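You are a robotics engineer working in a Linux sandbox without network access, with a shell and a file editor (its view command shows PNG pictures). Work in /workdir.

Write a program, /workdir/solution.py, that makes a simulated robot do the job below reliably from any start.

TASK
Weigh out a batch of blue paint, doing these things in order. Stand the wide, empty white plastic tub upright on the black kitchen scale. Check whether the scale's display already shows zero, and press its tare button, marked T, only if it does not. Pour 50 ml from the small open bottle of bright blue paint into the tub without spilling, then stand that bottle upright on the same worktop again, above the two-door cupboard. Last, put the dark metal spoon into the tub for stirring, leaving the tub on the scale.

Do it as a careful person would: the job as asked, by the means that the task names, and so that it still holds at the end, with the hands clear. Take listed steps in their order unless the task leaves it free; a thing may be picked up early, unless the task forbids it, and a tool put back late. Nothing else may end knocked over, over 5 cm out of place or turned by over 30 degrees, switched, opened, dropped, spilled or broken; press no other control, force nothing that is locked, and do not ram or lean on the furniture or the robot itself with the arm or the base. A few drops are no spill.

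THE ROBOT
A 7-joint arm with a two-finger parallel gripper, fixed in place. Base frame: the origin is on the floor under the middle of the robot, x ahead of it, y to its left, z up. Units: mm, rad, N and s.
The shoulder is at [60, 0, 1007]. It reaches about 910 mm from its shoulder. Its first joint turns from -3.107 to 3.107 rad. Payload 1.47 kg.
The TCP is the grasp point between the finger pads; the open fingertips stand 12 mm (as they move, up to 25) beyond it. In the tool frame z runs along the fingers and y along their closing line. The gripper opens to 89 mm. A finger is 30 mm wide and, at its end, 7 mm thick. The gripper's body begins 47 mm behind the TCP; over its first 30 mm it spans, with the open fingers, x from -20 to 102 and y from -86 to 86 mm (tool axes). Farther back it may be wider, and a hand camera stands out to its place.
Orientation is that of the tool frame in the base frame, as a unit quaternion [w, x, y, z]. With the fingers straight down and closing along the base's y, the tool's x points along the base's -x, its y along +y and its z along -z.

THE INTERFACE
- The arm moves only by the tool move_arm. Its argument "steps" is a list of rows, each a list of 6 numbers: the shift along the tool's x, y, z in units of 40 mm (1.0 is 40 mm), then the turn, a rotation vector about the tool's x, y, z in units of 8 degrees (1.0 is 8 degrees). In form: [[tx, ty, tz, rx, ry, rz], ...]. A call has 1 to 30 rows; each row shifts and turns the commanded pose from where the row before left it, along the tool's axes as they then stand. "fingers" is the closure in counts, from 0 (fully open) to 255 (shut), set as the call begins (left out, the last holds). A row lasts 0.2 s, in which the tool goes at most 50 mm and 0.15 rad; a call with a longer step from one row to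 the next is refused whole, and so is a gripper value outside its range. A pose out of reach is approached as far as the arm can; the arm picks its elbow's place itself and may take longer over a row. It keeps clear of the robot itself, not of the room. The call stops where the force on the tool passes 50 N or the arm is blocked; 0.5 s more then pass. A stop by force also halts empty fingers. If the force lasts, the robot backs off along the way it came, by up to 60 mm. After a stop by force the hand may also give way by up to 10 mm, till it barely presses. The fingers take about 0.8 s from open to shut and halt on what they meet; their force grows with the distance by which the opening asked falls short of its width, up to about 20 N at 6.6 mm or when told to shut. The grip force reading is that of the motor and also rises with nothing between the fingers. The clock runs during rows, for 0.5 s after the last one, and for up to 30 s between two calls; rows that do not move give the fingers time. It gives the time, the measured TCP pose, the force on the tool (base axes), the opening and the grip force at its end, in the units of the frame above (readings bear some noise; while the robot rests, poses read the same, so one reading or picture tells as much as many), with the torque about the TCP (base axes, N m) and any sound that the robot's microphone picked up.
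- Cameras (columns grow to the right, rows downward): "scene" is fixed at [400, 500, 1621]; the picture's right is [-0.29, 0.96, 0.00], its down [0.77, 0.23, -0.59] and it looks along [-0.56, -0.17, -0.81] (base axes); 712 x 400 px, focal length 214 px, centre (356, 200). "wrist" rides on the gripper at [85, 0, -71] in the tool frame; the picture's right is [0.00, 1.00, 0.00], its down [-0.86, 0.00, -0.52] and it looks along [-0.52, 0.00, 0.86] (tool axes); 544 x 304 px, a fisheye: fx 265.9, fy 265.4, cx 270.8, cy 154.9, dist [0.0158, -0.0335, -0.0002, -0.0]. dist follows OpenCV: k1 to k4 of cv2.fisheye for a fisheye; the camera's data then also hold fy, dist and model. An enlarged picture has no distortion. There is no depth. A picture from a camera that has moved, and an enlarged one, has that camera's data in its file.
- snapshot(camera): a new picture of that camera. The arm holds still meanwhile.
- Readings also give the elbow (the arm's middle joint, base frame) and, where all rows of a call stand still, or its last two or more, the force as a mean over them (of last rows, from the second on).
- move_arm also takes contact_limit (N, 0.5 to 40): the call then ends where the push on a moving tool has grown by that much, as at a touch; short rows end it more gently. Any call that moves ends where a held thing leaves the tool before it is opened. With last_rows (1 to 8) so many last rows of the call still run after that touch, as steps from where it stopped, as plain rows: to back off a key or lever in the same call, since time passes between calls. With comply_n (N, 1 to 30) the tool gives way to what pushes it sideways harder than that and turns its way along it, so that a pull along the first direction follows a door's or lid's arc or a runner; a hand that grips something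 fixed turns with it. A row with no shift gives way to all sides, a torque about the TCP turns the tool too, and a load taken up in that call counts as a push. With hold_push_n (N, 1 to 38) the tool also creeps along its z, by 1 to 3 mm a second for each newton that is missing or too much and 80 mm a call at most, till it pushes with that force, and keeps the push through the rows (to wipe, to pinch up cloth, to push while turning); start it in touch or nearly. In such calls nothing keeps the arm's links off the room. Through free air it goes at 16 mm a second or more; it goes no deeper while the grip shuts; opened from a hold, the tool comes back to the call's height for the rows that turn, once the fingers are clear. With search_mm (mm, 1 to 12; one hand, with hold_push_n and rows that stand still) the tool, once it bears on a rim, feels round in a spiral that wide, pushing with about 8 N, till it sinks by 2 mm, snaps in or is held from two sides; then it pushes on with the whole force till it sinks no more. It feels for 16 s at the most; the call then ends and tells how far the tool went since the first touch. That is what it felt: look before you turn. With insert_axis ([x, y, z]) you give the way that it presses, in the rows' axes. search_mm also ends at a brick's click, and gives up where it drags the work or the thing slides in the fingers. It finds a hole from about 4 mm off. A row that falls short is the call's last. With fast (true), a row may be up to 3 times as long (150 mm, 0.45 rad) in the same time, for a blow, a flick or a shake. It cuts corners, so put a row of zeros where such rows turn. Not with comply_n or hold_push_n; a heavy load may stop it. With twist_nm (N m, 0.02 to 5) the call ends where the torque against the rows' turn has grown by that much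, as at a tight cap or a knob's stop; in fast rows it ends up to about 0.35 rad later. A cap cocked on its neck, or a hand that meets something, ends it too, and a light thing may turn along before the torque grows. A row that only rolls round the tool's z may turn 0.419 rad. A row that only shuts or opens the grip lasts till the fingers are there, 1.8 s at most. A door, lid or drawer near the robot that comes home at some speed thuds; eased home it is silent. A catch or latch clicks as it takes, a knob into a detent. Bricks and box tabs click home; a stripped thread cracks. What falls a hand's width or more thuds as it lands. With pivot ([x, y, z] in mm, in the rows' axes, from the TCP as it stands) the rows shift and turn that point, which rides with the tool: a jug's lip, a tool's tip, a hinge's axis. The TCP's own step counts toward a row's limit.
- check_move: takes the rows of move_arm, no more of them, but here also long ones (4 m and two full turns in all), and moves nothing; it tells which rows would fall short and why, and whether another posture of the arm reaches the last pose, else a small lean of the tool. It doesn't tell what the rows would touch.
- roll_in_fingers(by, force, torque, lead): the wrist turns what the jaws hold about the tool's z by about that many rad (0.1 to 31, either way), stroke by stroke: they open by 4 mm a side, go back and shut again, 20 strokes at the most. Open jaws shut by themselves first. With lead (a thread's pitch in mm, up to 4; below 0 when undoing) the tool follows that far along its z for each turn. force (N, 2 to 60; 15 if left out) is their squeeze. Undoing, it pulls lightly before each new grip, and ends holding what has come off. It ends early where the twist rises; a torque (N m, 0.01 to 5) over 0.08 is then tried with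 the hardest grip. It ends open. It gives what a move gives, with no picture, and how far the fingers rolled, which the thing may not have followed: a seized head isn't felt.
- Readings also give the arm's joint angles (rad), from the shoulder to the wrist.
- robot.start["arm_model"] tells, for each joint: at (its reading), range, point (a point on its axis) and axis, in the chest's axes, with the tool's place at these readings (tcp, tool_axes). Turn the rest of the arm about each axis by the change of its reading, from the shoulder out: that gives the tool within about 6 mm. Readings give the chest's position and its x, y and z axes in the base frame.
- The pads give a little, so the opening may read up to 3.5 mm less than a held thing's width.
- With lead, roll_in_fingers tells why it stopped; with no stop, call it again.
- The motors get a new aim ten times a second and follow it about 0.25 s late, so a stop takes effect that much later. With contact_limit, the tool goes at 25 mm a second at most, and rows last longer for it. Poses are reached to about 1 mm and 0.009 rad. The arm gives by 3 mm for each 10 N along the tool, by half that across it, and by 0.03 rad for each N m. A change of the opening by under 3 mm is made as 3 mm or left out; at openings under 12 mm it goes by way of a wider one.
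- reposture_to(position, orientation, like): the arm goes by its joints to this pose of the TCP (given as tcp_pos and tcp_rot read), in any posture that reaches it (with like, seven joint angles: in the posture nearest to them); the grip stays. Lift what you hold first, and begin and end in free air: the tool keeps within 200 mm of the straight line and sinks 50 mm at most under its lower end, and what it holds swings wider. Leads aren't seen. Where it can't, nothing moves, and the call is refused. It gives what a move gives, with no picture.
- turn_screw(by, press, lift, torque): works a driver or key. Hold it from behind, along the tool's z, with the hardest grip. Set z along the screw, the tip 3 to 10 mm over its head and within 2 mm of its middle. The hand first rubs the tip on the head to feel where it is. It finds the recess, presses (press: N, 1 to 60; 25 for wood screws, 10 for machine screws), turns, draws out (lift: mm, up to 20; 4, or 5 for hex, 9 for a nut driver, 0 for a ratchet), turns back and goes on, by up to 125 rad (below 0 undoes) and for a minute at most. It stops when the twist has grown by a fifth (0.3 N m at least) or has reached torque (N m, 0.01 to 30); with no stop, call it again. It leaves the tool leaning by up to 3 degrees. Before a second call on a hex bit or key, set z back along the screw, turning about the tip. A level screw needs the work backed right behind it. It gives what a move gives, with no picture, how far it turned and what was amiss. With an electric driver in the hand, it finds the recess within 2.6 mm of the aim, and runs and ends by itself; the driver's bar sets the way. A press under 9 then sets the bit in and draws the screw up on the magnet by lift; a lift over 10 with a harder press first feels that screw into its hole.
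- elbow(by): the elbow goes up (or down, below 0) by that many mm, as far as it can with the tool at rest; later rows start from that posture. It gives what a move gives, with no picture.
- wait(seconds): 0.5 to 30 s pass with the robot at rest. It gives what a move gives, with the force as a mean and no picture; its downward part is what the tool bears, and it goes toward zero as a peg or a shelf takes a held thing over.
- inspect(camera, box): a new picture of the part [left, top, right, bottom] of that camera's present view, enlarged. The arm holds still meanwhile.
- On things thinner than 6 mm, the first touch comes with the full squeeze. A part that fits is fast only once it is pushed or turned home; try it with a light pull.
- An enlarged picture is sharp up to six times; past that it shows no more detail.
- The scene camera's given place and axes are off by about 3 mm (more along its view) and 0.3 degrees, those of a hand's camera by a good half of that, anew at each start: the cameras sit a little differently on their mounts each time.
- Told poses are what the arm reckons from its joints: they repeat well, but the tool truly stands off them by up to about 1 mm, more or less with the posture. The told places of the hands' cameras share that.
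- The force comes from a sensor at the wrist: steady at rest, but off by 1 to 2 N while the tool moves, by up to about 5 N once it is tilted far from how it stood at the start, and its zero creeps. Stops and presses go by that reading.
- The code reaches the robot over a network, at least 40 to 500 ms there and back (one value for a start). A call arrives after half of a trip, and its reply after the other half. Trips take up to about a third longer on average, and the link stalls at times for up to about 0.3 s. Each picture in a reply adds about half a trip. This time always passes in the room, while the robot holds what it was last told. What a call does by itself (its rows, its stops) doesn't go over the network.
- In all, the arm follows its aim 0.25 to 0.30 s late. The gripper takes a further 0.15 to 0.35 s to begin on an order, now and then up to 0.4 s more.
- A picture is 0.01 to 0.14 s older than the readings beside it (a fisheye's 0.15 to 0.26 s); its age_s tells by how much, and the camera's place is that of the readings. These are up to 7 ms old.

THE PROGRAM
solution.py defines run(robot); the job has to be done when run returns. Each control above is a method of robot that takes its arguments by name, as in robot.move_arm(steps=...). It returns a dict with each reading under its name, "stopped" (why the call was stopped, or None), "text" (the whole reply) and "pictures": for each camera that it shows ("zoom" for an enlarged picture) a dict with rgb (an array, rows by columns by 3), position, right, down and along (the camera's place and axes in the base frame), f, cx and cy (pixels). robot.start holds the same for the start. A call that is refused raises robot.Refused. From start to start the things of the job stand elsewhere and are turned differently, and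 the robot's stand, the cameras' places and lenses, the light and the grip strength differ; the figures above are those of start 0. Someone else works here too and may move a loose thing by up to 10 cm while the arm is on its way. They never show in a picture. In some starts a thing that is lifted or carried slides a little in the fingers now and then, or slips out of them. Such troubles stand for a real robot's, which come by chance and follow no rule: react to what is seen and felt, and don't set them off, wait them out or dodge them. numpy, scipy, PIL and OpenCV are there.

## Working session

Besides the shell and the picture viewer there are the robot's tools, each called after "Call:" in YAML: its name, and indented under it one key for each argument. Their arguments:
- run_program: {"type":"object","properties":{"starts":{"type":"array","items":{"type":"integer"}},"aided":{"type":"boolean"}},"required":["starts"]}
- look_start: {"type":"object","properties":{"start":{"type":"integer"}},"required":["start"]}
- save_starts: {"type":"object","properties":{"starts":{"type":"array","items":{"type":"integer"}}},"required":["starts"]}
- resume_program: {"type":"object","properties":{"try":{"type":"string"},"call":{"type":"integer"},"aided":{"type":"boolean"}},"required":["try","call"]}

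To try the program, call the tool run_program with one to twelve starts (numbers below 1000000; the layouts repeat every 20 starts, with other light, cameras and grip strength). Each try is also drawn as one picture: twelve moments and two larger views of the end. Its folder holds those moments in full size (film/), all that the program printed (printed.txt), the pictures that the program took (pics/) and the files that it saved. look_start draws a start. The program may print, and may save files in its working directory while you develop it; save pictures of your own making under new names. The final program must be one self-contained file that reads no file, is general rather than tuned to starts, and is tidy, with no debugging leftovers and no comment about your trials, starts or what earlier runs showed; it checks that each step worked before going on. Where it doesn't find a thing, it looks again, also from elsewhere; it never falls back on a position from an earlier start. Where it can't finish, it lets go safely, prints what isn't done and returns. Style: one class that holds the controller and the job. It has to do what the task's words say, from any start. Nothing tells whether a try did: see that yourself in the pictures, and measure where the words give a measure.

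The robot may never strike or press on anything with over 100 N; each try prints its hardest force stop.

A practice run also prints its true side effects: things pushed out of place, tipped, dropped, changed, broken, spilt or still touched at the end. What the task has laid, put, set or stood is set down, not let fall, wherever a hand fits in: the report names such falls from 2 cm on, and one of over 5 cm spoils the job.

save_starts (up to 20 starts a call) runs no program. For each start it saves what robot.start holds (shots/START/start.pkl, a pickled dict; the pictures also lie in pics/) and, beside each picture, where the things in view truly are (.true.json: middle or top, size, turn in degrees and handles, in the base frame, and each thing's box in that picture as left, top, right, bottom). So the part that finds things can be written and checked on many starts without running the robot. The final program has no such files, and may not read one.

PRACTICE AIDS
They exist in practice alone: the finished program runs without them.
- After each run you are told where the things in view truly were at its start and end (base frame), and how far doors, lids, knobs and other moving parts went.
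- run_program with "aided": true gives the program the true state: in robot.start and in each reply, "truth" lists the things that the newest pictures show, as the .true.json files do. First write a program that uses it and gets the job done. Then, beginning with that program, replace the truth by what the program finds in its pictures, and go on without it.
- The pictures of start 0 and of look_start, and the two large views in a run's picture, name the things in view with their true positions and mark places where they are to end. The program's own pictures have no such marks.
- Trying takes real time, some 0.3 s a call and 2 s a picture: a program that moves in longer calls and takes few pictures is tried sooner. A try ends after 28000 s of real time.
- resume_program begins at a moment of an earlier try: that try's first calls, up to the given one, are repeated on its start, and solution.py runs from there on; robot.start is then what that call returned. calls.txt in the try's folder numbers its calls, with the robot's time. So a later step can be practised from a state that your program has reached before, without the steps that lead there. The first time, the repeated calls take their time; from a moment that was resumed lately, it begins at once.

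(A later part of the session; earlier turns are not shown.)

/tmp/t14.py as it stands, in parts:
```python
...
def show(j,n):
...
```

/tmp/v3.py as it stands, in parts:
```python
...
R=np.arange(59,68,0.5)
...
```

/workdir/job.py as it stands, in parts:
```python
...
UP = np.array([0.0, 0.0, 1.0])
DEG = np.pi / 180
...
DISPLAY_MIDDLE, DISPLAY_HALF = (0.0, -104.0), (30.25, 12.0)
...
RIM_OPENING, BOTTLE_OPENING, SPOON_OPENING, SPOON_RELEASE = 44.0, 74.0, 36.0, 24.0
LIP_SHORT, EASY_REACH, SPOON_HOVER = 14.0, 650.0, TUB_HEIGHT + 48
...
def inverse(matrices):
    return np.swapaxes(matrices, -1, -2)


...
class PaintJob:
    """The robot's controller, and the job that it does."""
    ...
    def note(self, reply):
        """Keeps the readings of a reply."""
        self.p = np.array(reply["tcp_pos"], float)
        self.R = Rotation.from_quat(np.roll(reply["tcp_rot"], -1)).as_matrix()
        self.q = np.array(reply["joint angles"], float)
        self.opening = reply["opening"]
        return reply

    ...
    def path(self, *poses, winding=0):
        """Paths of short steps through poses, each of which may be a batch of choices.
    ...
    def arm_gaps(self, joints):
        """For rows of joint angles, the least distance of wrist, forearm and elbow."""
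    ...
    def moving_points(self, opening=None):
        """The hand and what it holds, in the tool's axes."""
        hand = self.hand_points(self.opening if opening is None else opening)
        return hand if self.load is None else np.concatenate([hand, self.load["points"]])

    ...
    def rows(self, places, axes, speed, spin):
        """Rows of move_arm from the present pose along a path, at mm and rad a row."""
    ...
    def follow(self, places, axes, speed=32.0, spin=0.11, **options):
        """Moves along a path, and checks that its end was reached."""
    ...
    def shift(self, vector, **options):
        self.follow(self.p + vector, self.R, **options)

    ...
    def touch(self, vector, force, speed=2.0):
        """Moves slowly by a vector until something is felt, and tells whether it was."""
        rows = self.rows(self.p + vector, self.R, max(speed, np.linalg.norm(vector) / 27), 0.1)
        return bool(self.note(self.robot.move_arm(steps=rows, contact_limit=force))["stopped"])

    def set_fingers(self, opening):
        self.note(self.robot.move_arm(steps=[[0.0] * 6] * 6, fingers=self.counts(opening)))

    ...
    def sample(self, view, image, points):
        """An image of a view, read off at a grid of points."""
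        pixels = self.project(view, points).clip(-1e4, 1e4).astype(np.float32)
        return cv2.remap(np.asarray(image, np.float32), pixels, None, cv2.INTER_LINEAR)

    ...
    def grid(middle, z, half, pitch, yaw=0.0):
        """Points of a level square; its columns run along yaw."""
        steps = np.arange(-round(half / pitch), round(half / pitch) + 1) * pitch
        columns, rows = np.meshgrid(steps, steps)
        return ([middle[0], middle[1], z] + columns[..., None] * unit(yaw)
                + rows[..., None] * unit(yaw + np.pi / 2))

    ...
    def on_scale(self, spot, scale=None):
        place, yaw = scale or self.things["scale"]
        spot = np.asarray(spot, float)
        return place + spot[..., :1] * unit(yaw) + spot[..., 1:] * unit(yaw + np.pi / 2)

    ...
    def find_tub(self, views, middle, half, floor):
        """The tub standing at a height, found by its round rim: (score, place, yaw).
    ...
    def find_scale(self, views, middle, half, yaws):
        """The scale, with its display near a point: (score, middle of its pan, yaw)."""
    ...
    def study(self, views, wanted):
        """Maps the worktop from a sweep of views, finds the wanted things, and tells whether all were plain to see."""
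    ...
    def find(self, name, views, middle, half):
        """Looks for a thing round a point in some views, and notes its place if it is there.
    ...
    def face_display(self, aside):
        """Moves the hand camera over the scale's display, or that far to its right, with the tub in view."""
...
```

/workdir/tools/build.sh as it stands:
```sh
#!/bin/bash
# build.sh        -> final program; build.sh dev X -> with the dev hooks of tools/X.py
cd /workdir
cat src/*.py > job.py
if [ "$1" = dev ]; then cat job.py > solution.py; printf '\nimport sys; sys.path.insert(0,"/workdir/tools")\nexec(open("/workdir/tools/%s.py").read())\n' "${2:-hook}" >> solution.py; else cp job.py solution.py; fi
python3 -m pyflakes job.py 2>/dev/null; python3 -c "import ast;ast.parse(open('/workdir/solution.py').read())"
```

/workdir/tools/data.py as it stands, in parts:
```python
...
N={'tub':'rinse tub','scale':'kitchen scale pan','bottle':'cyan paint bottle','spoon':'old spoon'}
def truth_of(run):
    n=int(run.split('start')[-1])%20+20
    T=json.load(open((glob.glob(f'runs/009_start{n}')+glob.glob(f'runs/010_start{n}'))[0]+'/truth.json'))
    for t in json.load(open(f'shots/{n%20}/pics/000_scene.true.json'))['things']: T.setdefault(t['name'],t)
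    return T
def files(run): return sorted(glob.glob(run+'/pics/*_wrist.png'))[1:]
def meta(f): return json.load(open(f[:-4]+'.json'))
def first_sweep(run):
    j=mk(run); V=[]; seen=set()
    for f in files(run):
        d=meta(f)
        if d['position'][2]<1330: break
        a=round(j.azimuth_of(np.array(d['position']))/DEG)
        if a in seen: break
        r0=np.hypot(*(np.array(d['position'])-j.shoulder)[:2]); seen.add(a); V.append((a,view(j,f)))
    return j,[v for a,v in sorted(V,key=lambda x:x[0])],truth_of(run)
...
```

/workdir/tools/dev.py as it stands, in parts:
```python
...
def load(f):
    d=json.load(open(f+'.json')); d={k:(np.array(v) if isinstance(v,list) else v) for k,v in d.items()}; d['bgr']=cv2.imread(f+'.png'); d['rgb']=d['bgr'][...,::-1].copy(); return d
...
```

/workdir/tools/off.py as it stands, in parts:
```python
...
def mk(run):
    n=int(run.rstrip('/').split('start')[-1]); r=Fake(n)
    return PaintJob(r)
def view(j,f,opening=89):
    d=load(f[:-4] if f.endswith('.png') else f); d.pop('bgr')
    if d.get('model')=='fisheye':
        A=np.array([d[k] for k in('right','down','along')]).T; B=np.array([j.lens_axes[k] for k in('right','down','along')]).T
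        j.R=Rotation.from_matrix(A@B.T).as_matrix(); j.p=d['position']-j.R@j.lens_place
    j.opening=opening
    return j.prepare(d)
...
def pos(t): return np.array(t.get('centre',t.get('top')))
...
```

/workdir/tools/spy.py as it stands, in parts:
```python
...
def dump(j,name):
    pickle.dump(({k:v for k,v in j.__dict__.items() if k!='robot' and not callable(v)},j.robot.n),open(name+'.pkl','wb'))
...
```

View /workdir/view/a.png

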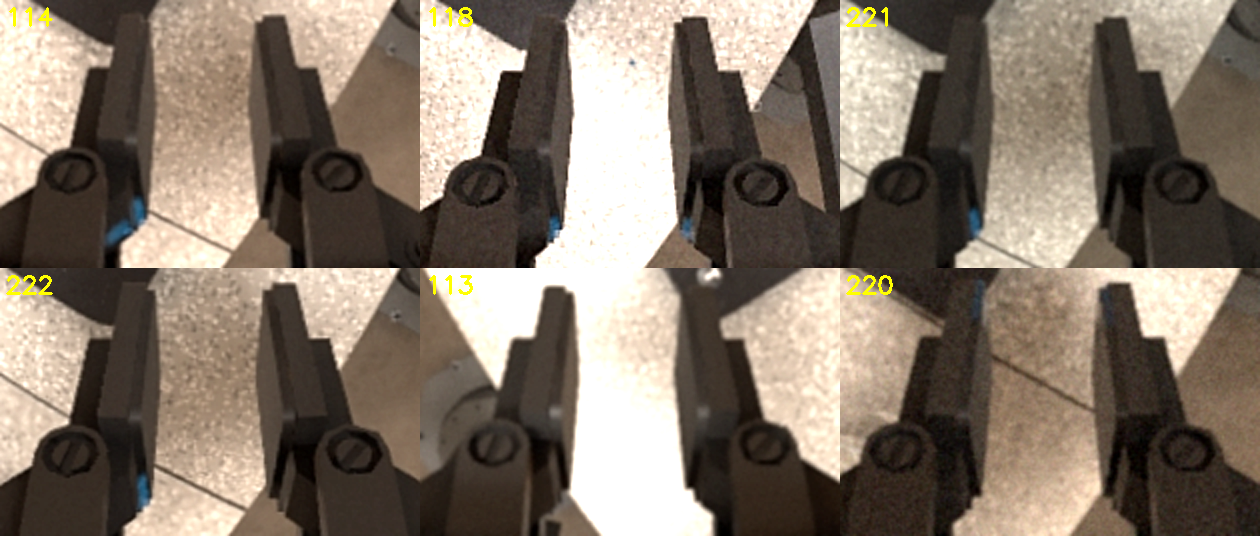

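```bash
cd /workdir && cat > /tmp/w3.py <<'EOF'
from data import *
ims=[]
for n in (114,118,222,220):
    r='runs/024_start%d'%n; w=files(r); z=sorted(glob.glob(r+'/pics/*_zoom.png'))
    num=lambda f:int(os.path.basename(f).split('_')[0])
    zn=np.array([num(f) for f in z]); wn=np.array([num(f) for f in w])
    gaps=[(np.sum((zn>a)&(zn<b)),i) for i,(a,b) in enumerate(zip(wn,wn[1:]))]; i=max(gaps)[1]
    print(n,[os.path.basename(f) for f in w[i:i+3]],len(w)-i)
    for f in w[i:i+3]:
        a=cv2.imread(f)[:,60:484]*1.5; cv2.putText(a,str(n)+' '+os.path.basename(f)[:3],(5,25),0,0.8,(0,255,255),2); ims.append(a)
show('a',ims,3)
EOF
./py /tmp/w3.py
```

```text
114 ['186_wrist.png', '289_wrist.png', '296_wrist.png'] 8
118 ['130_wrist.png', '249_wrist.png', '258_wrist.png'] 6
222 ['126_wrist.png', '237_wrist.png', '246_wrist.png'] 6
220 ['130_wrist.png', '238_wrist.png', '247_wrist.png'] 6
```

View /workdir/view/a.png

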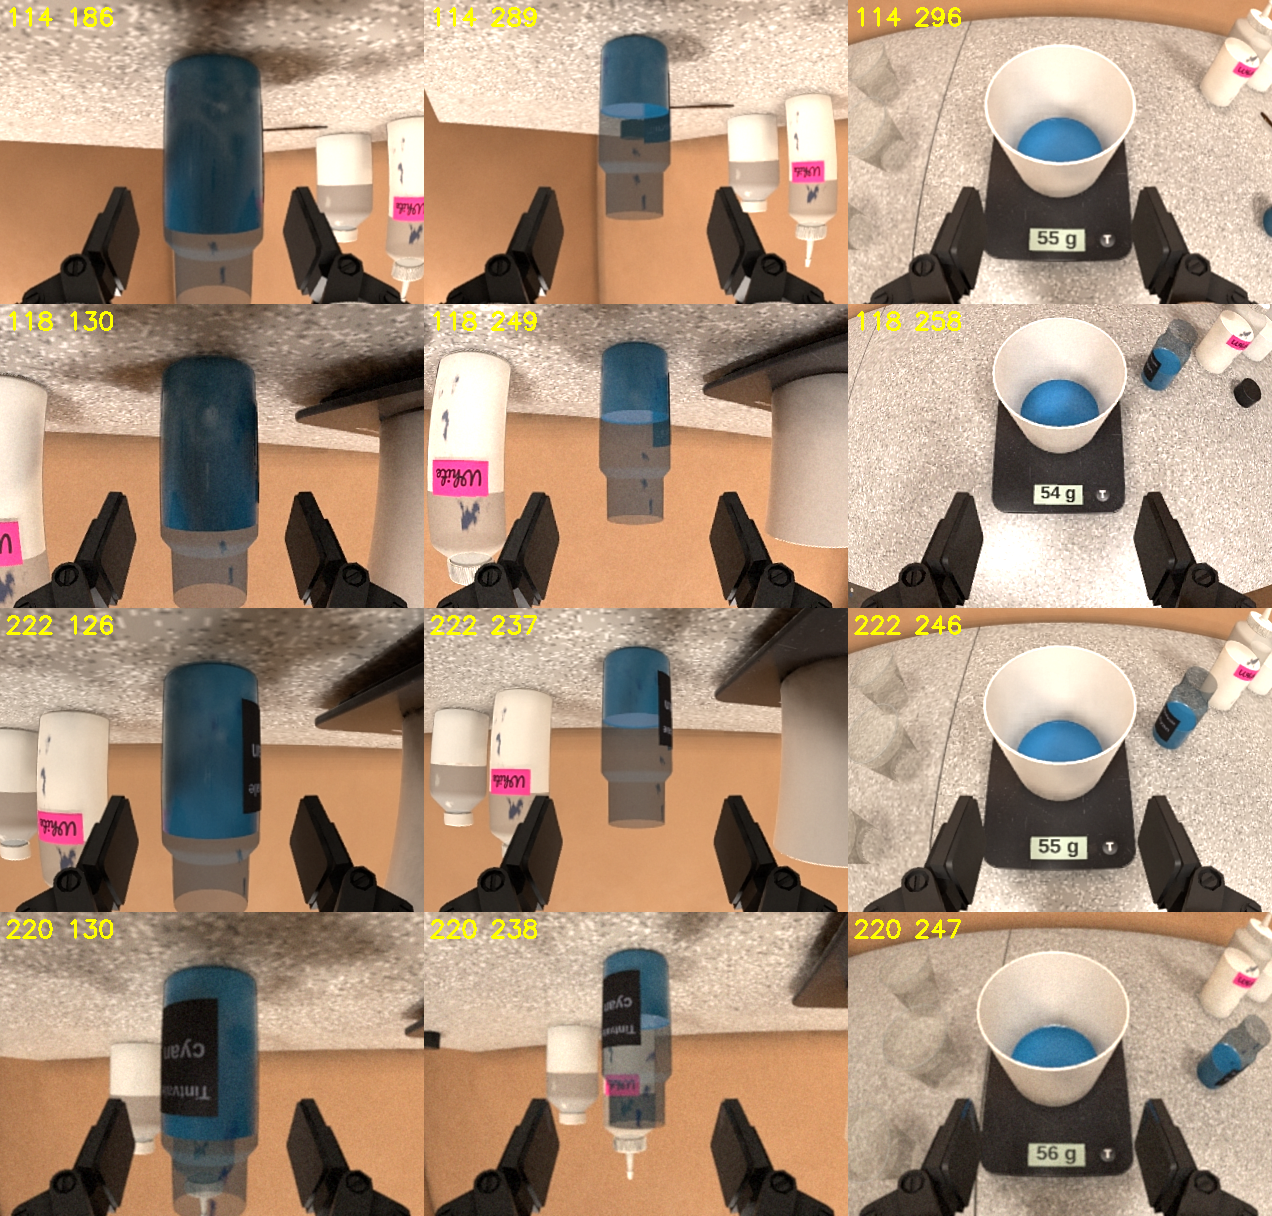

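```bash
cd /workdir && cat > /tmp/w4.py <<'EOF'
from data import *
ims=[]
for n in (114,118,222,221):
    r='runs/024_start%d'%n; w=files(r); z=sorted(glob.glob(r+'/pics/*_zoom.png'))
    num=lambda f:int(os.path.basename(f).split('_')[0])
    zn=np.array([num(f) for f in z]); wn=np.array([num(f) for f in w])
    gaps=[(np.sum((zn>a)&(zn<b)),i) for i,(a,b) in enumerate(zip(wn,wn[1:]))]; i=max(gaps)[1]
    for f in (w[i+3],w[-1]):
        a=cv2.resize(cv2.imread(f)[170:304,190:350],None,fx=2,fy=2,interpolation=cv2.INTER_CUBIC)*1.6; cv2.putText(a,str(n)+' '+os.path.basename(f)[:3],(5,25),0,0.8,(0,255,255),2); ims.append(a)
show('a',ims,4)
EOF
./py /tmp/w4.py
```

```text
(no output)
```

View /workdir/view/a.png

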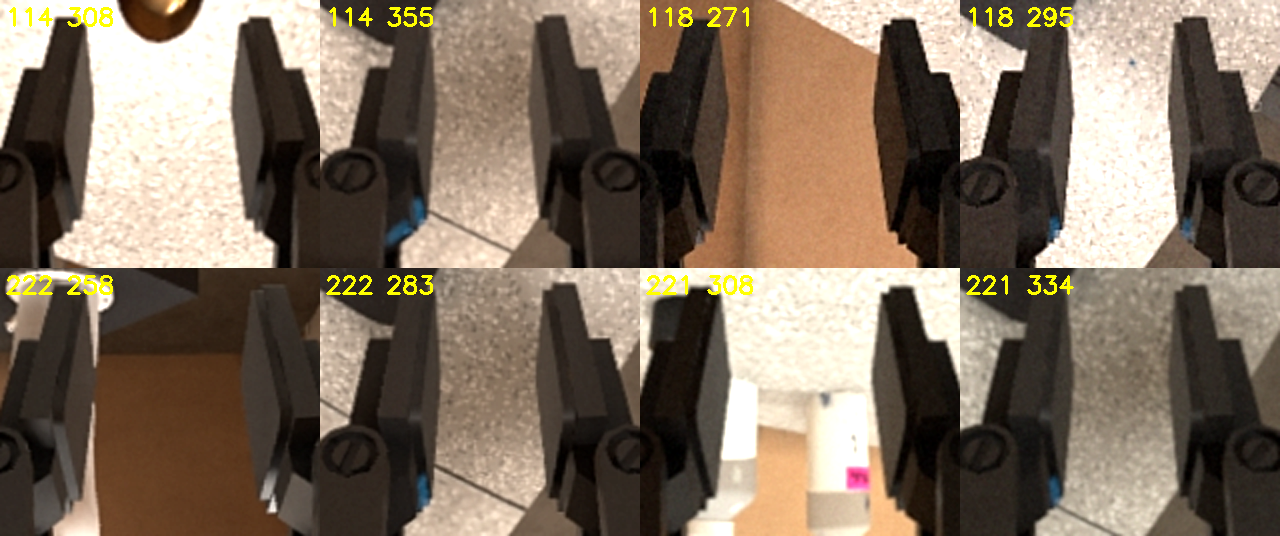

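```bash
cd /workdir && cat > /tmp/w5.py <<'EOF'
from data import *
ims=[]
for n in (114,118,222,221,220):
    a=cv2.imread('runs/024_start%d/film.png'%n); a=a[800:980,870:1050]
    a=cv2.resize(a,None,fx=2,fy=2,interpolation=cv2.INTER_CUBIC)*1.6; cv2.putText(a,str(n),(5,25),0,0.8,(0,255,255),2); ims.append(a)
z=sorted(glob.glob('runs/024_start222/pics/*_zoom.png'))
show('a',ims,3)
ims=[cv2.resize(cv2.imread(f),(300,300))*1.5 for f in (z[0],z[3],z[-5],z[-3],z[-1])]
for i,f in zip(ims,(z[0],z[3],z[-5],z[-3],z[-1])): cv2.putText(i,os.path.basename(f)[:3],(5,25),0,0.8,(0,255,255),2)
w=files('runs/024_start118'); 
for f in (w[-6],w[-5],w[-1]): a=cv2.imread(f)[4:304,120:420]*1.3; cv2.putText(a,'118 '+os.path.basename(f)[:3],(5,25),0,0.8,(0,255,255),2); ims.append(a)
show('b',ims,4)
EOF
./py /tmp/w5.py
```

```text
(no output)
```

View /workdir/view/a.png

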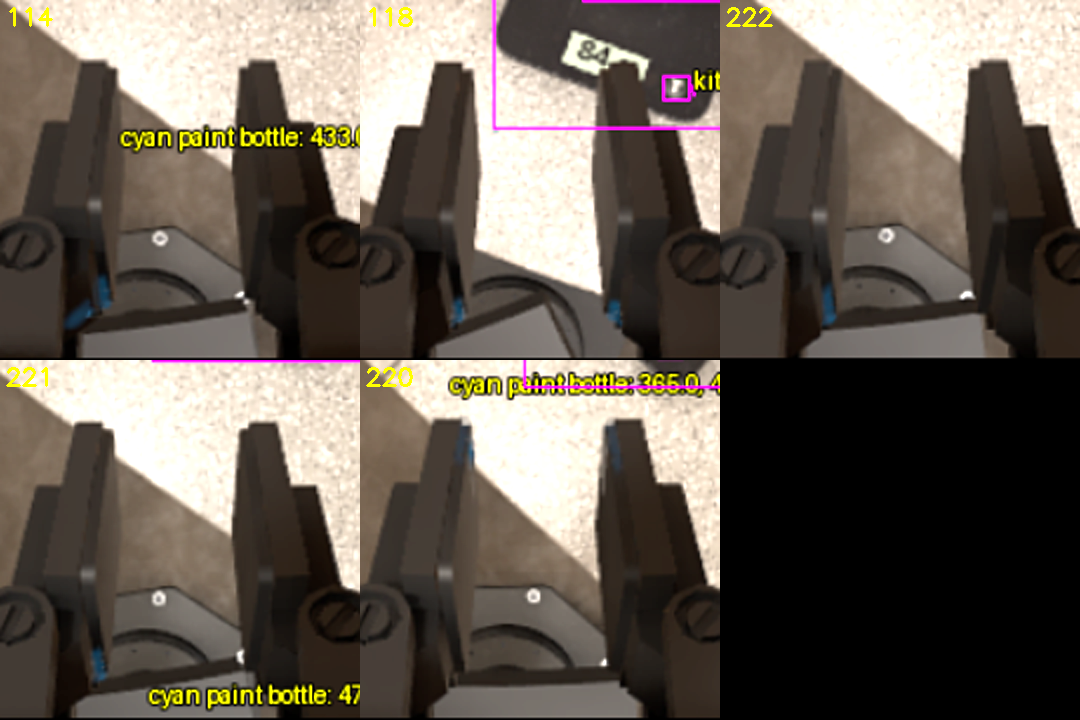

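View /workdir/view/b.png

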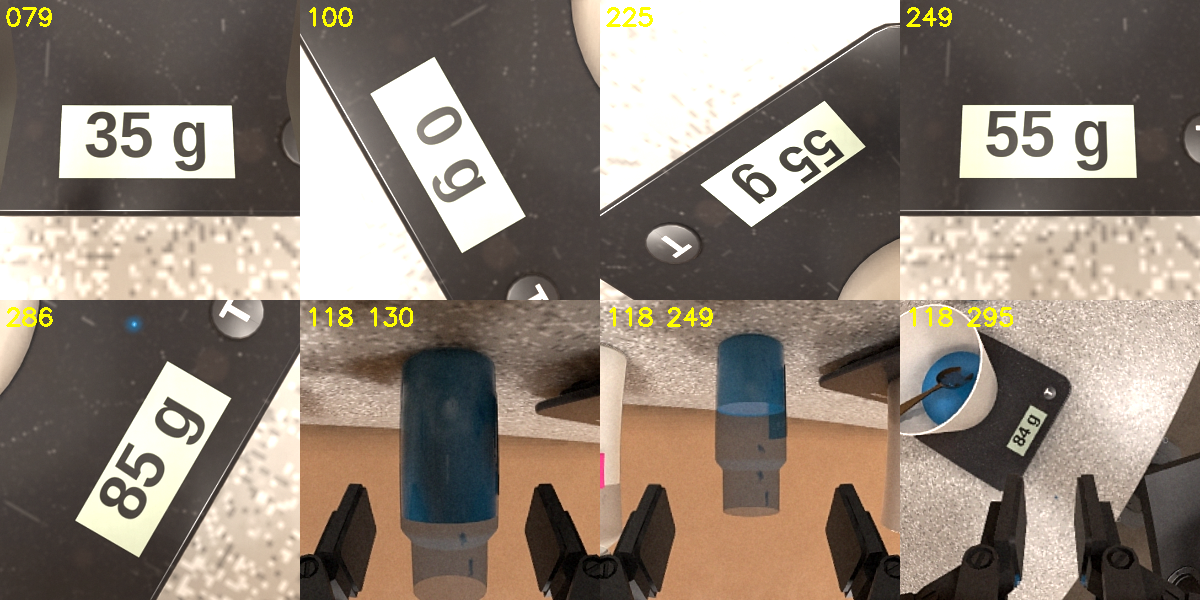

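```bash
cd /workdir && tail -32 runs/024_start222/calls.txt | tr '\n' ';'; echo; cat > /tmp/w6.py <<'EOF'
from data import *
ims=[]
for r in sorted(glob.glob('runs/024_*')):
    j=mk(r); v=view(j,files(r)[-1],24); pan=pos(truth_of(r)[N['scale']])
    g=j.grid(pan,900,60,0.4); a=j.sample(v,v['rgb'],g)[...,::-1]*1.6; a=a.copy(); cv2.putText(a,r[-3:],(5,25),0,0.8,(0,255,255),2); ims.append(a)
show('a',ims,4)
EOF
./py /tmp/w6.py
```

```text
224 299.2 s move_arm;225 300.4 s wait;226 300.5 s snapshot;227 303.6 s move_arm;228 304.7 s wait;229 304.8 s snapshot;230 307.8 s move_arm;231 310.1 s move_arm;232 312.6 s move_arm;233 314.1 s move_arm;234 315.1 s check_move;235 318.4 s move_arm;236 318.7 s check_move;237 324.6 s move_arm;238 330.6 s move_arm;239 336.6 s move_arm;240 338.9 s move_arm;241 342.4 s move_arm;242 342.6 s check_move;243 346.1 s move_arm;244 347.5 s reposture_to;245 347.7 s check_move;246 352.0 s move_arm;247 353.2 s wait;248 353.3 s snapshot;249 353.9 s inspect;250 355.7 s wait;251 355.9 s inspect;252 357.2 s wait;253 357.3 s check_move;254 361.8 s move_arm;255 362.8 s reposture_to;
```

View /workdir/view/a.png

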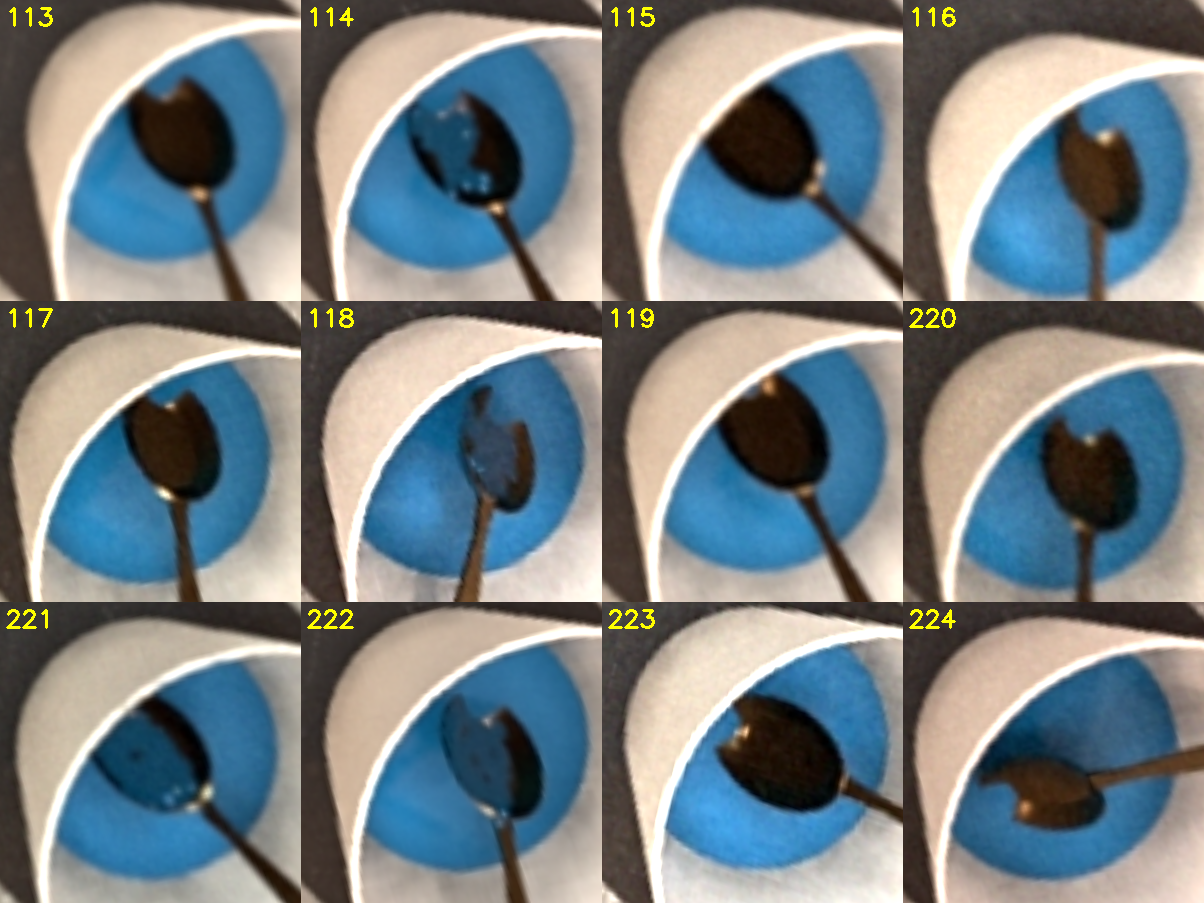

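```bash
cd /workdir && cat > tools/spoonfilm.py <<'EOF'
def run(robot):
    j=PaintJob.__new__(PaintJob); j.robot=robot; j.load=None; j.note(robot.wait(seconds=0.5))
    def pic(tag):
        r=robot.snapshot(camera='wrist'); cv2.imwrite('f_%s.png'%tag,r['pictures']['wrist']['rgb'][...,::-1]); print(tag,j.p,j.opening,[ (t['name'],t.get('centre'),t.get('tilt')) for t in r.get('truth',[]) if 'spoon' in t['name']] if isinstance(r.get('truth'),list) else str(r.get('truth'))[:300])
    print(j.R.round(2)); pic('0')
    j.follow(j.p-UP*(SPOON_HOVER-45),j.R,speed=10,contact_limit=3); pic('1')
    print(j.touch(-UP*52,2)); pic('2')
    j.set_fingers(SPOON_RELEASE); pic('3')
    for k in range(4): j.shift(UP*32,speed=12); pic('4%d'%k)
EOF
tools/build.sh dev spoonfilm
```

```text
(no output)
```

Call:
resume_program:
  try: "024_start222"
  call: 237
  aided: true

```text
start 222: the program ran to its end; ended at 348 s after 16 calls; force stops 0; side effects: none; picture: runs/025_start222/film.png
truly, at the start (base frame, mm): rinse tub middle [194.0, 416.0, 930.0], turned 46.0 degrees; kitchen scale pan top [260.0, 643.0, 888.0], turned -45.0 degrees; kitchen scale tare button middle [225.0, 530.0, 889.0], slid to -0.0 (shut 0.0, open 2.0); cyan paint bottle middle [404.0, 566.0, 930.0], turned -94.0 degrees; paint cupboard worktop top [480.0, 450.0, 870.0], turned -45.0 degrees; old spoon middle [437.0, 194.0, 873.0], turned 44.0 degrees
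truly, at the end (base frame, mm): rinse tub middle [263.0, 640.0, 948.0], turned 47.0 degrees; kitchen scale pan top [260.0, 643.0, 888.0], turned -45.0 degrees; kitchen scale tare button middle [225.0, 530.0, 889.0], slid to -0.0 (shut 0.0, open 2.0); cyan paint bottle middle [403.0, 568.0, 930.0], turned -94.0 degrees; old spoon middle [261.0, 665.0, 953.0], turned 106.0 degrees; kitchen scale middle [247.0, 630.0, 879.0], turned -45.0 degrees; mixing cup middle [106.0, 799.0, 917.0], turned 45.0 degrees; white nozzle tip middle [544.0, 545.0, 1077.0], turned -45.0 degrees; white nozzle cap middle [544.0, 545.0, 1053.0], turned -45.0 degrees; white squeeze bottle middle [544.0, 545.0, 955.0], turned -45.0 degrees; mixing cup middle [-7.0, 742.0, 917.0], turned 45.0 degrees; mixing cup middle [149.0, 926.0, 917.0], turned 45.0 degrees; white bottle cap middle [671.0, 503.0, 1015.0], turned -45.0 degrees
truly, parts that move: kitchen scale tare button slides from 0 (shut) to 2 (open) mm: -0 at the start, -0 to 1.7 on the way, -0 at the end; left paint cupboard door turns from 0 (shut) to 108 (open) degrees: 0 at the start, 0 to 0 on the way, 0 at the end; right paint cupboard door turns from 0 (shut) to 108 (open) degrees: 0 at the start, 0 to 0 on the way, 0 at the end
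[[-0.23  0.97 -0.12]
 [ 0.83  0.26  0.49]
 [ 0.5   0.01 -0.87]]
0 [ 262.6  655.1 1160.5] 10.8 [('old spoon', [260.0, 667.0, 1123.0], 58)]
1 [ 262.5  654.8 1037.7] 10.8 [('old spoon', [260.0, 667.0, 1001.0], 58)]
True
2 [263.3 654.4 989.7] 10.8 [('old spoon', [261.0, 665.0, 953.0], 56)]
3 [263.3 654.5 989.7] 23.7 [('old spoon', [261.0, 665.0, 953.0], 56)]
40 [ 263.6  654.7 1022.2] 23.7 [('old spoon', [261.0, 665.0, 953.0], 56)]
41 [ 263.6  654.4 1053.6] 23.7 [('old spoon', [261.0, 665.0, 953.0], 56)]
42 [ 263.5  654.7 1086. ] 23.7 [('old spoon', [261.0, 665.0, 953.0], 56)]
43 [ 263.4  654.4 1117.9] 23.7 [('old spoon', [261.0, 665.0, 953.0], 56)]
```

```bash
cd /workdir && tools/build.sh && cat > /tmp/w7.py <<'EOF'
from data import *
ims=[]
for f in sorted(glob.glob('runs/025_start222/f_*.png')):
    a=cv2.imread(f)[:,120:424]*1.6; a=a.copy(); cv2.putText(a,f.split('_')[-1][:-4],(5,25),0,0.8,(0,255,255),2); ims.append(a)
show('a',ims,4)
EOF
./py /tmp/w7.py
```

```text
(no output)
```

View /workdir/view/a.png

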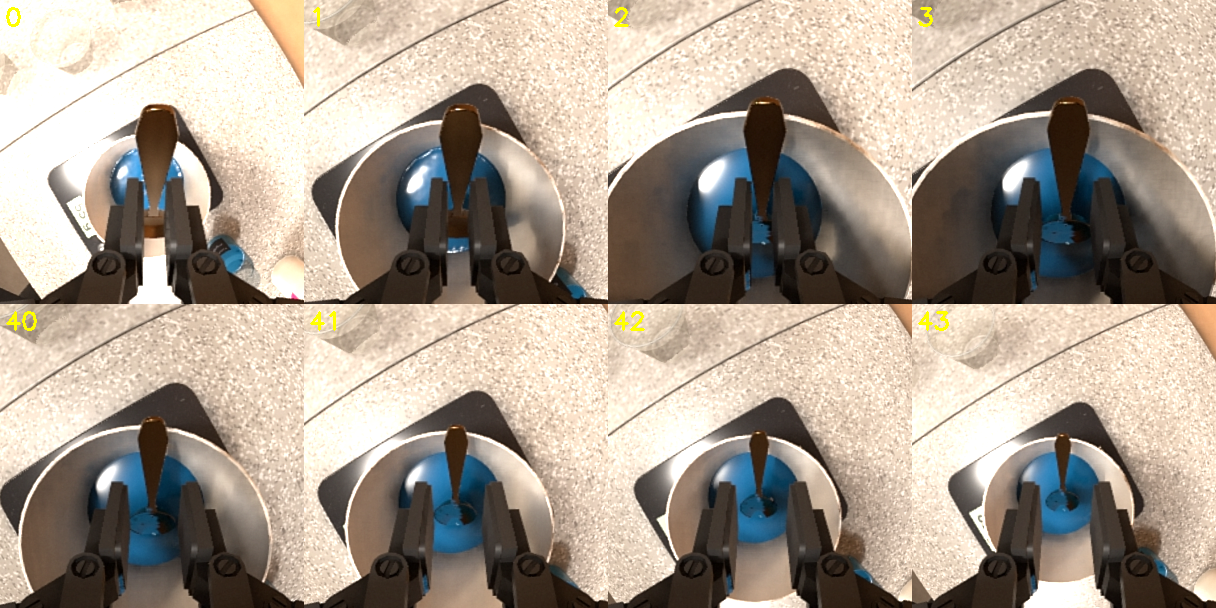

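```bash
cd /workdir && cat > /tmp/w8.py <<'EOF'
from data import *
r='runs/024_start224'; j=mk(r); ims=[]; pan=np.array([405,356,888.]); j.things['scale']=(pan,-45*DEG)
for f in files(r):
    m=meta(f)
    if m['position'][2]<1330 and len(ims)<12:
        v=view(j,f,44); out=[j.find_tub([v],pan,200,fl) for fl in (870,888)]; b=max(out,key=lambda o:o[0])
        s=j.find_scale([v],j.on_scale(DISPLAY_MIDDLE),110,-45*DEG+np.arange(-30,31,5)*DEG)
        print(os.path.basename(f),np.round(m['position']),'tub',round(b[0],2),b[1].round(),'scale',round(s[0],2),s[1].round())
        a=cv2.resize(cv2.imread(f),(408,228))*1.3; cv2.putText(a,os.path.basename(f)[:3],(5,25),0,0.8,(0,255,255),2); ims.append(a)
show('a',ims,3)
EOF
./py /tmp/w8.py
```

```text
052_wrist.png [ 522.   71. 1124.] tub 0.51 [510. 184. 870.] scale 0.85 [404. 357. 888.]
055_wrist.png [ 520.   74. 1090.] tub 0.7 [514. 184. 870.] scale 0.81 [404. 357. 888.]
064_wrist.png [ 418.  249. 1090.] tub 0.4 [292. 296. 888.] scale 0.66 [405. 355. 888.]
073_wrist.png [ 413.  245. 1140.] tub 0.75 [406. 356. 888.] scale 0.61 [405. 357. 888.]
079_wrist.png [ 307.  257. 1178.] tub 0.75 [369. 336. 888.] scale 0.65 [405. 356. 888.]
122_wrist.png [ 378.  225. 1142.] tub 0.75 [369. 338. 888.] scale 0.56 [405. 356. 888.]
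126_wrist.png [ 380.  228. 1108.] tub 0.72 [369. 338. 888.] scale 0.54 [405. 356. 888.]
134_wrist.png [ 416.  248. 1091.] tub 0.35 [283. 166. 870.] scale 0.63 [406. 355. 888.]
142_wrist.png [ 410.  244. 1142.] tub 0.77 [404. 356. 888.] scale 0.6 [406. 356. 888.]
146_wrist.png [ 309.  257. 1218.] tub 0.81 [404. 358. 888.] scale 0.9 [405. 357. 888.]
155_wrist.png [ 474.  219. 1075.] tub 0.82 [403. 357. 888.] scale 0.74 [404. 357. 888.]
164_wrist.png [ 307.  259. 1218.] tub 0.8 [404. 358. 888.] scale 0.9 [405. 357. 888.]
```

View /workdir/view/a.png

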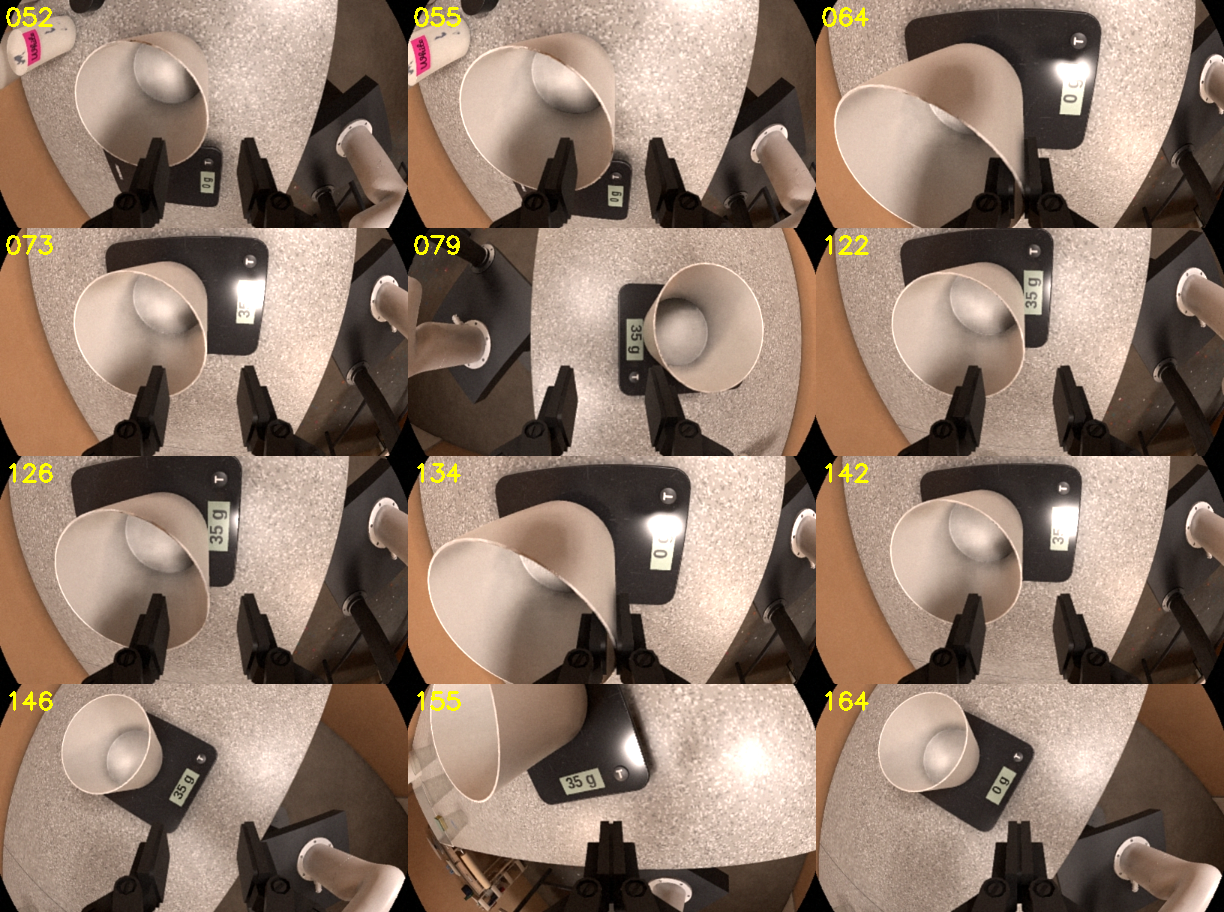

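```bash
cd /workdir && sed -n 60,80p runs/024_start224/calls.txt | tr '\n' ';'; echo; cat > /tmp/w9.py <<'EOF'
from data import *
r='runs/024_start224'; j=mk(r)
for n in ('052','055','073','079'):
    v=view(j,r+'/pics/%s_wrist.png'%n,44); print(n,j.p.round(1),j.R.round(2).tolist())
    if n<'06':
        for c in ([513,181,870],[510,170,870]): print([ (round(s,2),p.round(1)) for s,p,_ in [j.find_tub([v],np.array(c,float),120,870+dz) for dz in (-6,0,6)]])
EOF
./py /tmp/w9.py; ls runs/024_start224/pics | sed -n 1,70p | grep png | tr '\n' ' '
```

```text
60 93.8 s wait;61 93.9 s snapshot;62 94.3 s check_move;63 101.0 s move_arm;64 102.0 s move_arm;65 103.1 s wait;66 103.2 s snapshot;67 104.8 s wait;68 105.0 s check_move;69 109.4 s move_arm;70 110.9 s reposture_to;71 111.9 s reposture_to;72 113.0 s wait;73 113.1 s snapshot;74 114.2 s reposture_to;75 115.3 s wait;76 115.4 s snapshot;77 116.5 s reposture_to;78 117.6 s wait;79 117.7 s snapshot;80 118.8 s reposture_to;
052 [ 466.3  135.9 1053.1] [[0.71, -0.7, 0.07], [-0.7, -0.71, 0.08], [-0.0, -0.1, -0.99]]
[(0.27, array([308., 121., 864.])), (0.53, array([510.5, 184. , 870. ])), (0.52, array([512.5, 179.5, 876. ]))]
[(0.28, array([307.5, 121.5, 864. ])), (0.52, array([510. , 184.5, 870. ])), (0.54, array([512.5, 179.5, 876. ]))]
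055 [ 465.   139.5 1019.4] [[0.71, -0.7, 0.07], [-0.71, -0.7, 0.08], [-0.0, -0.1, -0.99]]
[(0.5, array([511.5, 189. , 864. ])), (0.71, array([514., 183., 870.])), (0.58, array([514., 176., 876.]))]
[(0.45, array([512. , 188.5, 864. ])), (0.7, array([513.5, 183.5, 870. ])), (0.58, array([513.5, 176. , 876. ]))]
073 [ 358.2  309.9 1069.4] [[0.71, -0.7, 0.08], [-0.71, -0.7, 0.07], [0.01, -0.11, -0.99]]
079 [ 334.7  230.4 1074.1] [[-0.61, 0.71, -0.35], [0.61, 0.71, 0.35], [0.5, 0.0, -0.87]]
000_scene.png 000_wrist.png 003_wrist.png 007_wrist.png 010_wrist.png 014_wrist.png 017_wrist.png 021_wrist.png 024_wrist.png 028_wrist.png 031_wrist.png 035_wrist.png 038_wrist.png 042_wrist.png 045_wrist.png 052_wrist.png 055_wrist.png 064_wrist.png 073_wrist.png 079_wrist.png 087_wrist.png 091_wrist.png 094_wrist.png 097_wrist.png 101_wrist.png 104_wrist.png 107_wrist.png 111_wrist.png 114_wrist.png 117_wrist.png 122_wrist.png 126_wrist.png 134_wrist.png 142_wrist.png 146_wrist.png 
```

```bash
cd /workdir && cat > /tmp/w10.py <<'EOF'
from data import *
r='runs/024_start224'; j,V,T=first_sweep(r); print(len(V)); j.study(V,['tub','bottle','scale','spoon'])
j.find('tub',[view(j,r+'/pics/073_wrist.png',44)],j.things['scale'][0],60); print(j.things)
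pickle.dump((j.things,j.clutter),open('/workdir/st224.pkl','wb'))
v=view(j,r+'/pics/052_wrist.png',44); ims=[]
for n in ('052','055'):
    v=view(j,r+'/pics/%s_wrist.png'%n,44); g=j.grid([513,181],990,80,0.4); im=((j.sample(v,v['rgb'],g)[...,::-1]-50)*1.6).copy()
    for a in np.arange(0,360,10)*DEG: cv2.circle(im,(int(200+155*np.cos(a)),int(200+155*np.sin(a))),1,(0,0,255),-1)
    ims.append(im); print(meta(r+'/pics/%s_wrist.png'%n))
show('a',ims,2)
EOF
./py /tmp/w10.py
cat > tools/replay224.py <<'EOF'
import pickle
class W:
    def __init__(s,r):
        s._r=r; s.start=dict(r.start); s.start['arm_model']=pickle.load(open('/workdir/shots/4/start.pkl','rb'))['arm_model']; s.Refused=r.Refused
    def __getattr__(s,k): return getattr(s._r,k)
def run(robot):
    j=PaintJob(W(robot)); j.things,j.clutter=pickle.load(open('/workdir/st224.pkl','rb')); fo=j.follow
    def follow(P,A,**k):
        print('rows',len(j.rows(P,A,32.,0.11)),'end',P[-1].round(1),'lowest hand point',(j.moving_points()@inverse(A)+P[:,None])[...,2].min().round(1))
        for part in np.array_split(np.arange(len(P)),7):
            fo(P[part],A[part]); r=robot.snapshot(camera='scene')
            print(j.p,'gap',j.gaps(j.p[None],j.R[None],j.moving_points()).round(),j.arm_gaps(j.q[None]).round(),[t.get('centre') for t in r['truth'] if 'rinse' in t['name']])
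    j.follow=follow; j.face_display(0)
EOF
tools/build.sh dev replay224
```

```text
13
{'tub': (array([406.78, 357.11, 888.  ]), 0.0), 'bottle': (array([691.76,  66.6 , 870.  ]), 0.0), 'scale': (array([405.28, 355.61, 888.  ]), np.float64(-0.7853981633974496)), 'spoon': (array([548.74, -68.12, 870.  ]), np.float64(-1.1868238913561435))}
{'position': [522.1, 70.9, 1123.5], 'right': [-0.6989, -0.7077, -0.1041], 'down': [-0.6461, 0.5621, 0.5164], 'along': [-0.3069, 0.4281, -0.85], 'f': 265.9, 'cx': 270.8, 'cy': 154.9, 'fy': 265.4, 'dist': [0.0158, -0.0335, -0.0002, -0.0], 'model': 'fisheye', 'age_s': 0.201}
{'position': [520.2, 74.0, 1089.8], 'right': [-0.7049, -0.7016, -0.104], 'down': [-0.6411, 0.5677, 0.5164], 'along': [-0.3032, 0.4308, -0.85], 'f': 265.9, 'cx': 270.8, 'cy': 154.9, 'fy': 265.4, 'dist': [0.0158, -0.0335, -0.0002, -0.0], 'model': 'fisheye', 'age_s': 0.217}
```

Call:
resume_program:
  try: "024_start224"
  call: 61
  aided: true

```text
start 224: the program ran to its end; ended at 109 s after 15 calls; force stops 0; side effects: none; picture: runs/026_start224/film.png
truly, at the start (base frame, mm): rinse tub middle [513.0, 181.0, 930.0], turned 116.0 degrees; kitchen scale pan top [405.0, 356.0, 888.0], turned -45.0 degrees; kitchen scale tare button middle [370.0, 244.0, 889.0], slid to -0.0 (shut 0.0, open 2.0); cyan paint bottle middle [689.0, 66.0, 930.0], turned 34.0 degrees; paint cupboard worktop top [445.0, 344.0, 870.0], turned -45.0 degrees; old spoon middle [548.0, -70.0, 873.0], turned -68.0 degrees; kitchen scale middle [392.0, 344.0, 879.0], turned -45.0 degrees; white nozzle tip middle [689.0, 259.0, 1077.0], turned -45.0 degrees; white nozzle cap middle [689.0, 259.0, 1053.0], turned -45.0 degrees
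truly, at the end (base frame, mm): rinse tub middle [368.0, 337.0, 948.0], turned 120.0 degrees; kitchen scale pan top [405.0, 356.0, 888.0], turned -45.0 degrees; kitchen scale tare button middle [370.0, 244.0, 889.0], slid to -0.0 (shut 0.0, open 2.0); cyan paint bottle middle [689.0, 66.0, 930.0], turned 34.0 degrees; paint cupboard worktop top [445.0, 344.0, 870.0], turned -45.0 degrees; old spoon middle [548.0, -70.0, 873.0], turned -68.0 degrees; kitchen scale middle [392.0, 344.0, 879.0], turned -45.0 degrees; white nozzle tip middle [689.0, 259.0, 1077.0], turned -45.0 degrees; white nozzle cap middle [689.0, 259.0, 1053.0], turned -45.0 degrees; white squeeze bottle middle [689.0, 259.0, 955.0], turned -45.0 degrees; cyan bottle cap middle [672.0, 177.0, 885.0], turned 45.0 degrees
truly, parts that move: kitchen scale tare button slides from 0 (shut) to 2 (open) mm: -0 at the start, -0 to -0 on the way, -0 at the end
rows 31 end [ 334.4  230.7 1074. ] lowest hand point 1043.2
[ 355.4  302.8 1070.6] gap [41.] [130.] [[406.0, 356.0, 948.0]]
[ 352.6  290.2 1070.3] gap [42.] [130.] [[368.0, 337.0, 948.0]]
[ 348.   277.2 1071.4] gap [47.] [130.] [[368.0, 337.0, 948.0]]
[ 344.5  263.8 1071.6] gap [54.] [130.] [[368.0, 337.0, 948.0]]
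[ 340.5  250.3 1072.9] gap [56.] [130.] [[368.0, 337.0, 948.0]]
[ 335.9  237.3 1073.7] gap [63.] [130.] [[368.0, 337.0, 948.0]]
[ 334.8  231.  1074.2] gap [66.] [130.] [[368.0, 337.0, 948.0]]
```

View /workdir/view/a.png

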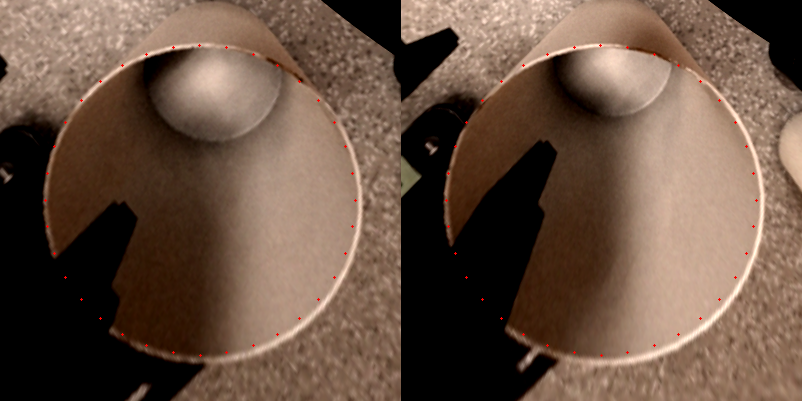

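```bash
cd /workdir && tools/build.sh && cat > /tmp/w11.py <<'EOF'
from data import *
r='runs/024_start224'; j=mk(r); ims=[]
for n in ('052','055'):
    v=view(j,r+'/pics/%s_wrist.png'%n,44); ro=j.roundness
    def rr(e,pitch,radius,*a):
        s=ro(e,pitch,radius,*a); print(n,pitch,radius,s.max().round(2),np.array(np.unravel_index(s.argmax(),s.shape))-len(s)//2)
        if pitch==1 and radius==62:
            y,x=np.indices(s.shape)-len(s)//2; t=2*np.arctan2(y,x); ims.append(cv2.resize(128+127*(e[0]*np.cos(t)+e[1]*np.sin(t)),None,fx=3,fy=3,interpolation=0))
        return s
    j.roundness=rr; print(j.find_tub([v],np.array([513,181,870.]),120,870)); del j.roundness
show('a',ims,2)
EOF
./py /tmp/w11.py
```

```text
052 2.5 62.0 0.46 [ 12 -21]
052 1.0 59.0 0.47 [-26  48]
052 1.0 60.5 0.53 [-27  50]
052 1.0 62.0 0.51 [-27  52]
052 1.0 63.5 0.48 [-28  54]
052 1.0 65.0 0.44 [-29  55]
(0.5284162163734436, array([510.5, 184. , 870. ]), 0.0)
055 2.5 62.0 0.42 [0 2]
055 1.0 59.0 0.39 [ 17 -51]
055 1.0 60.5 0.48 [ 1 -2]
055 1.0 62.0 0.7 [ 1 -4]
055 1.0 63.5 0.71 [ 2 -4]
055 1.0 65.0 0.6 [ 3 -5]
(0.7124184370040894, array([514., 183., 870.]), 0.0)
```

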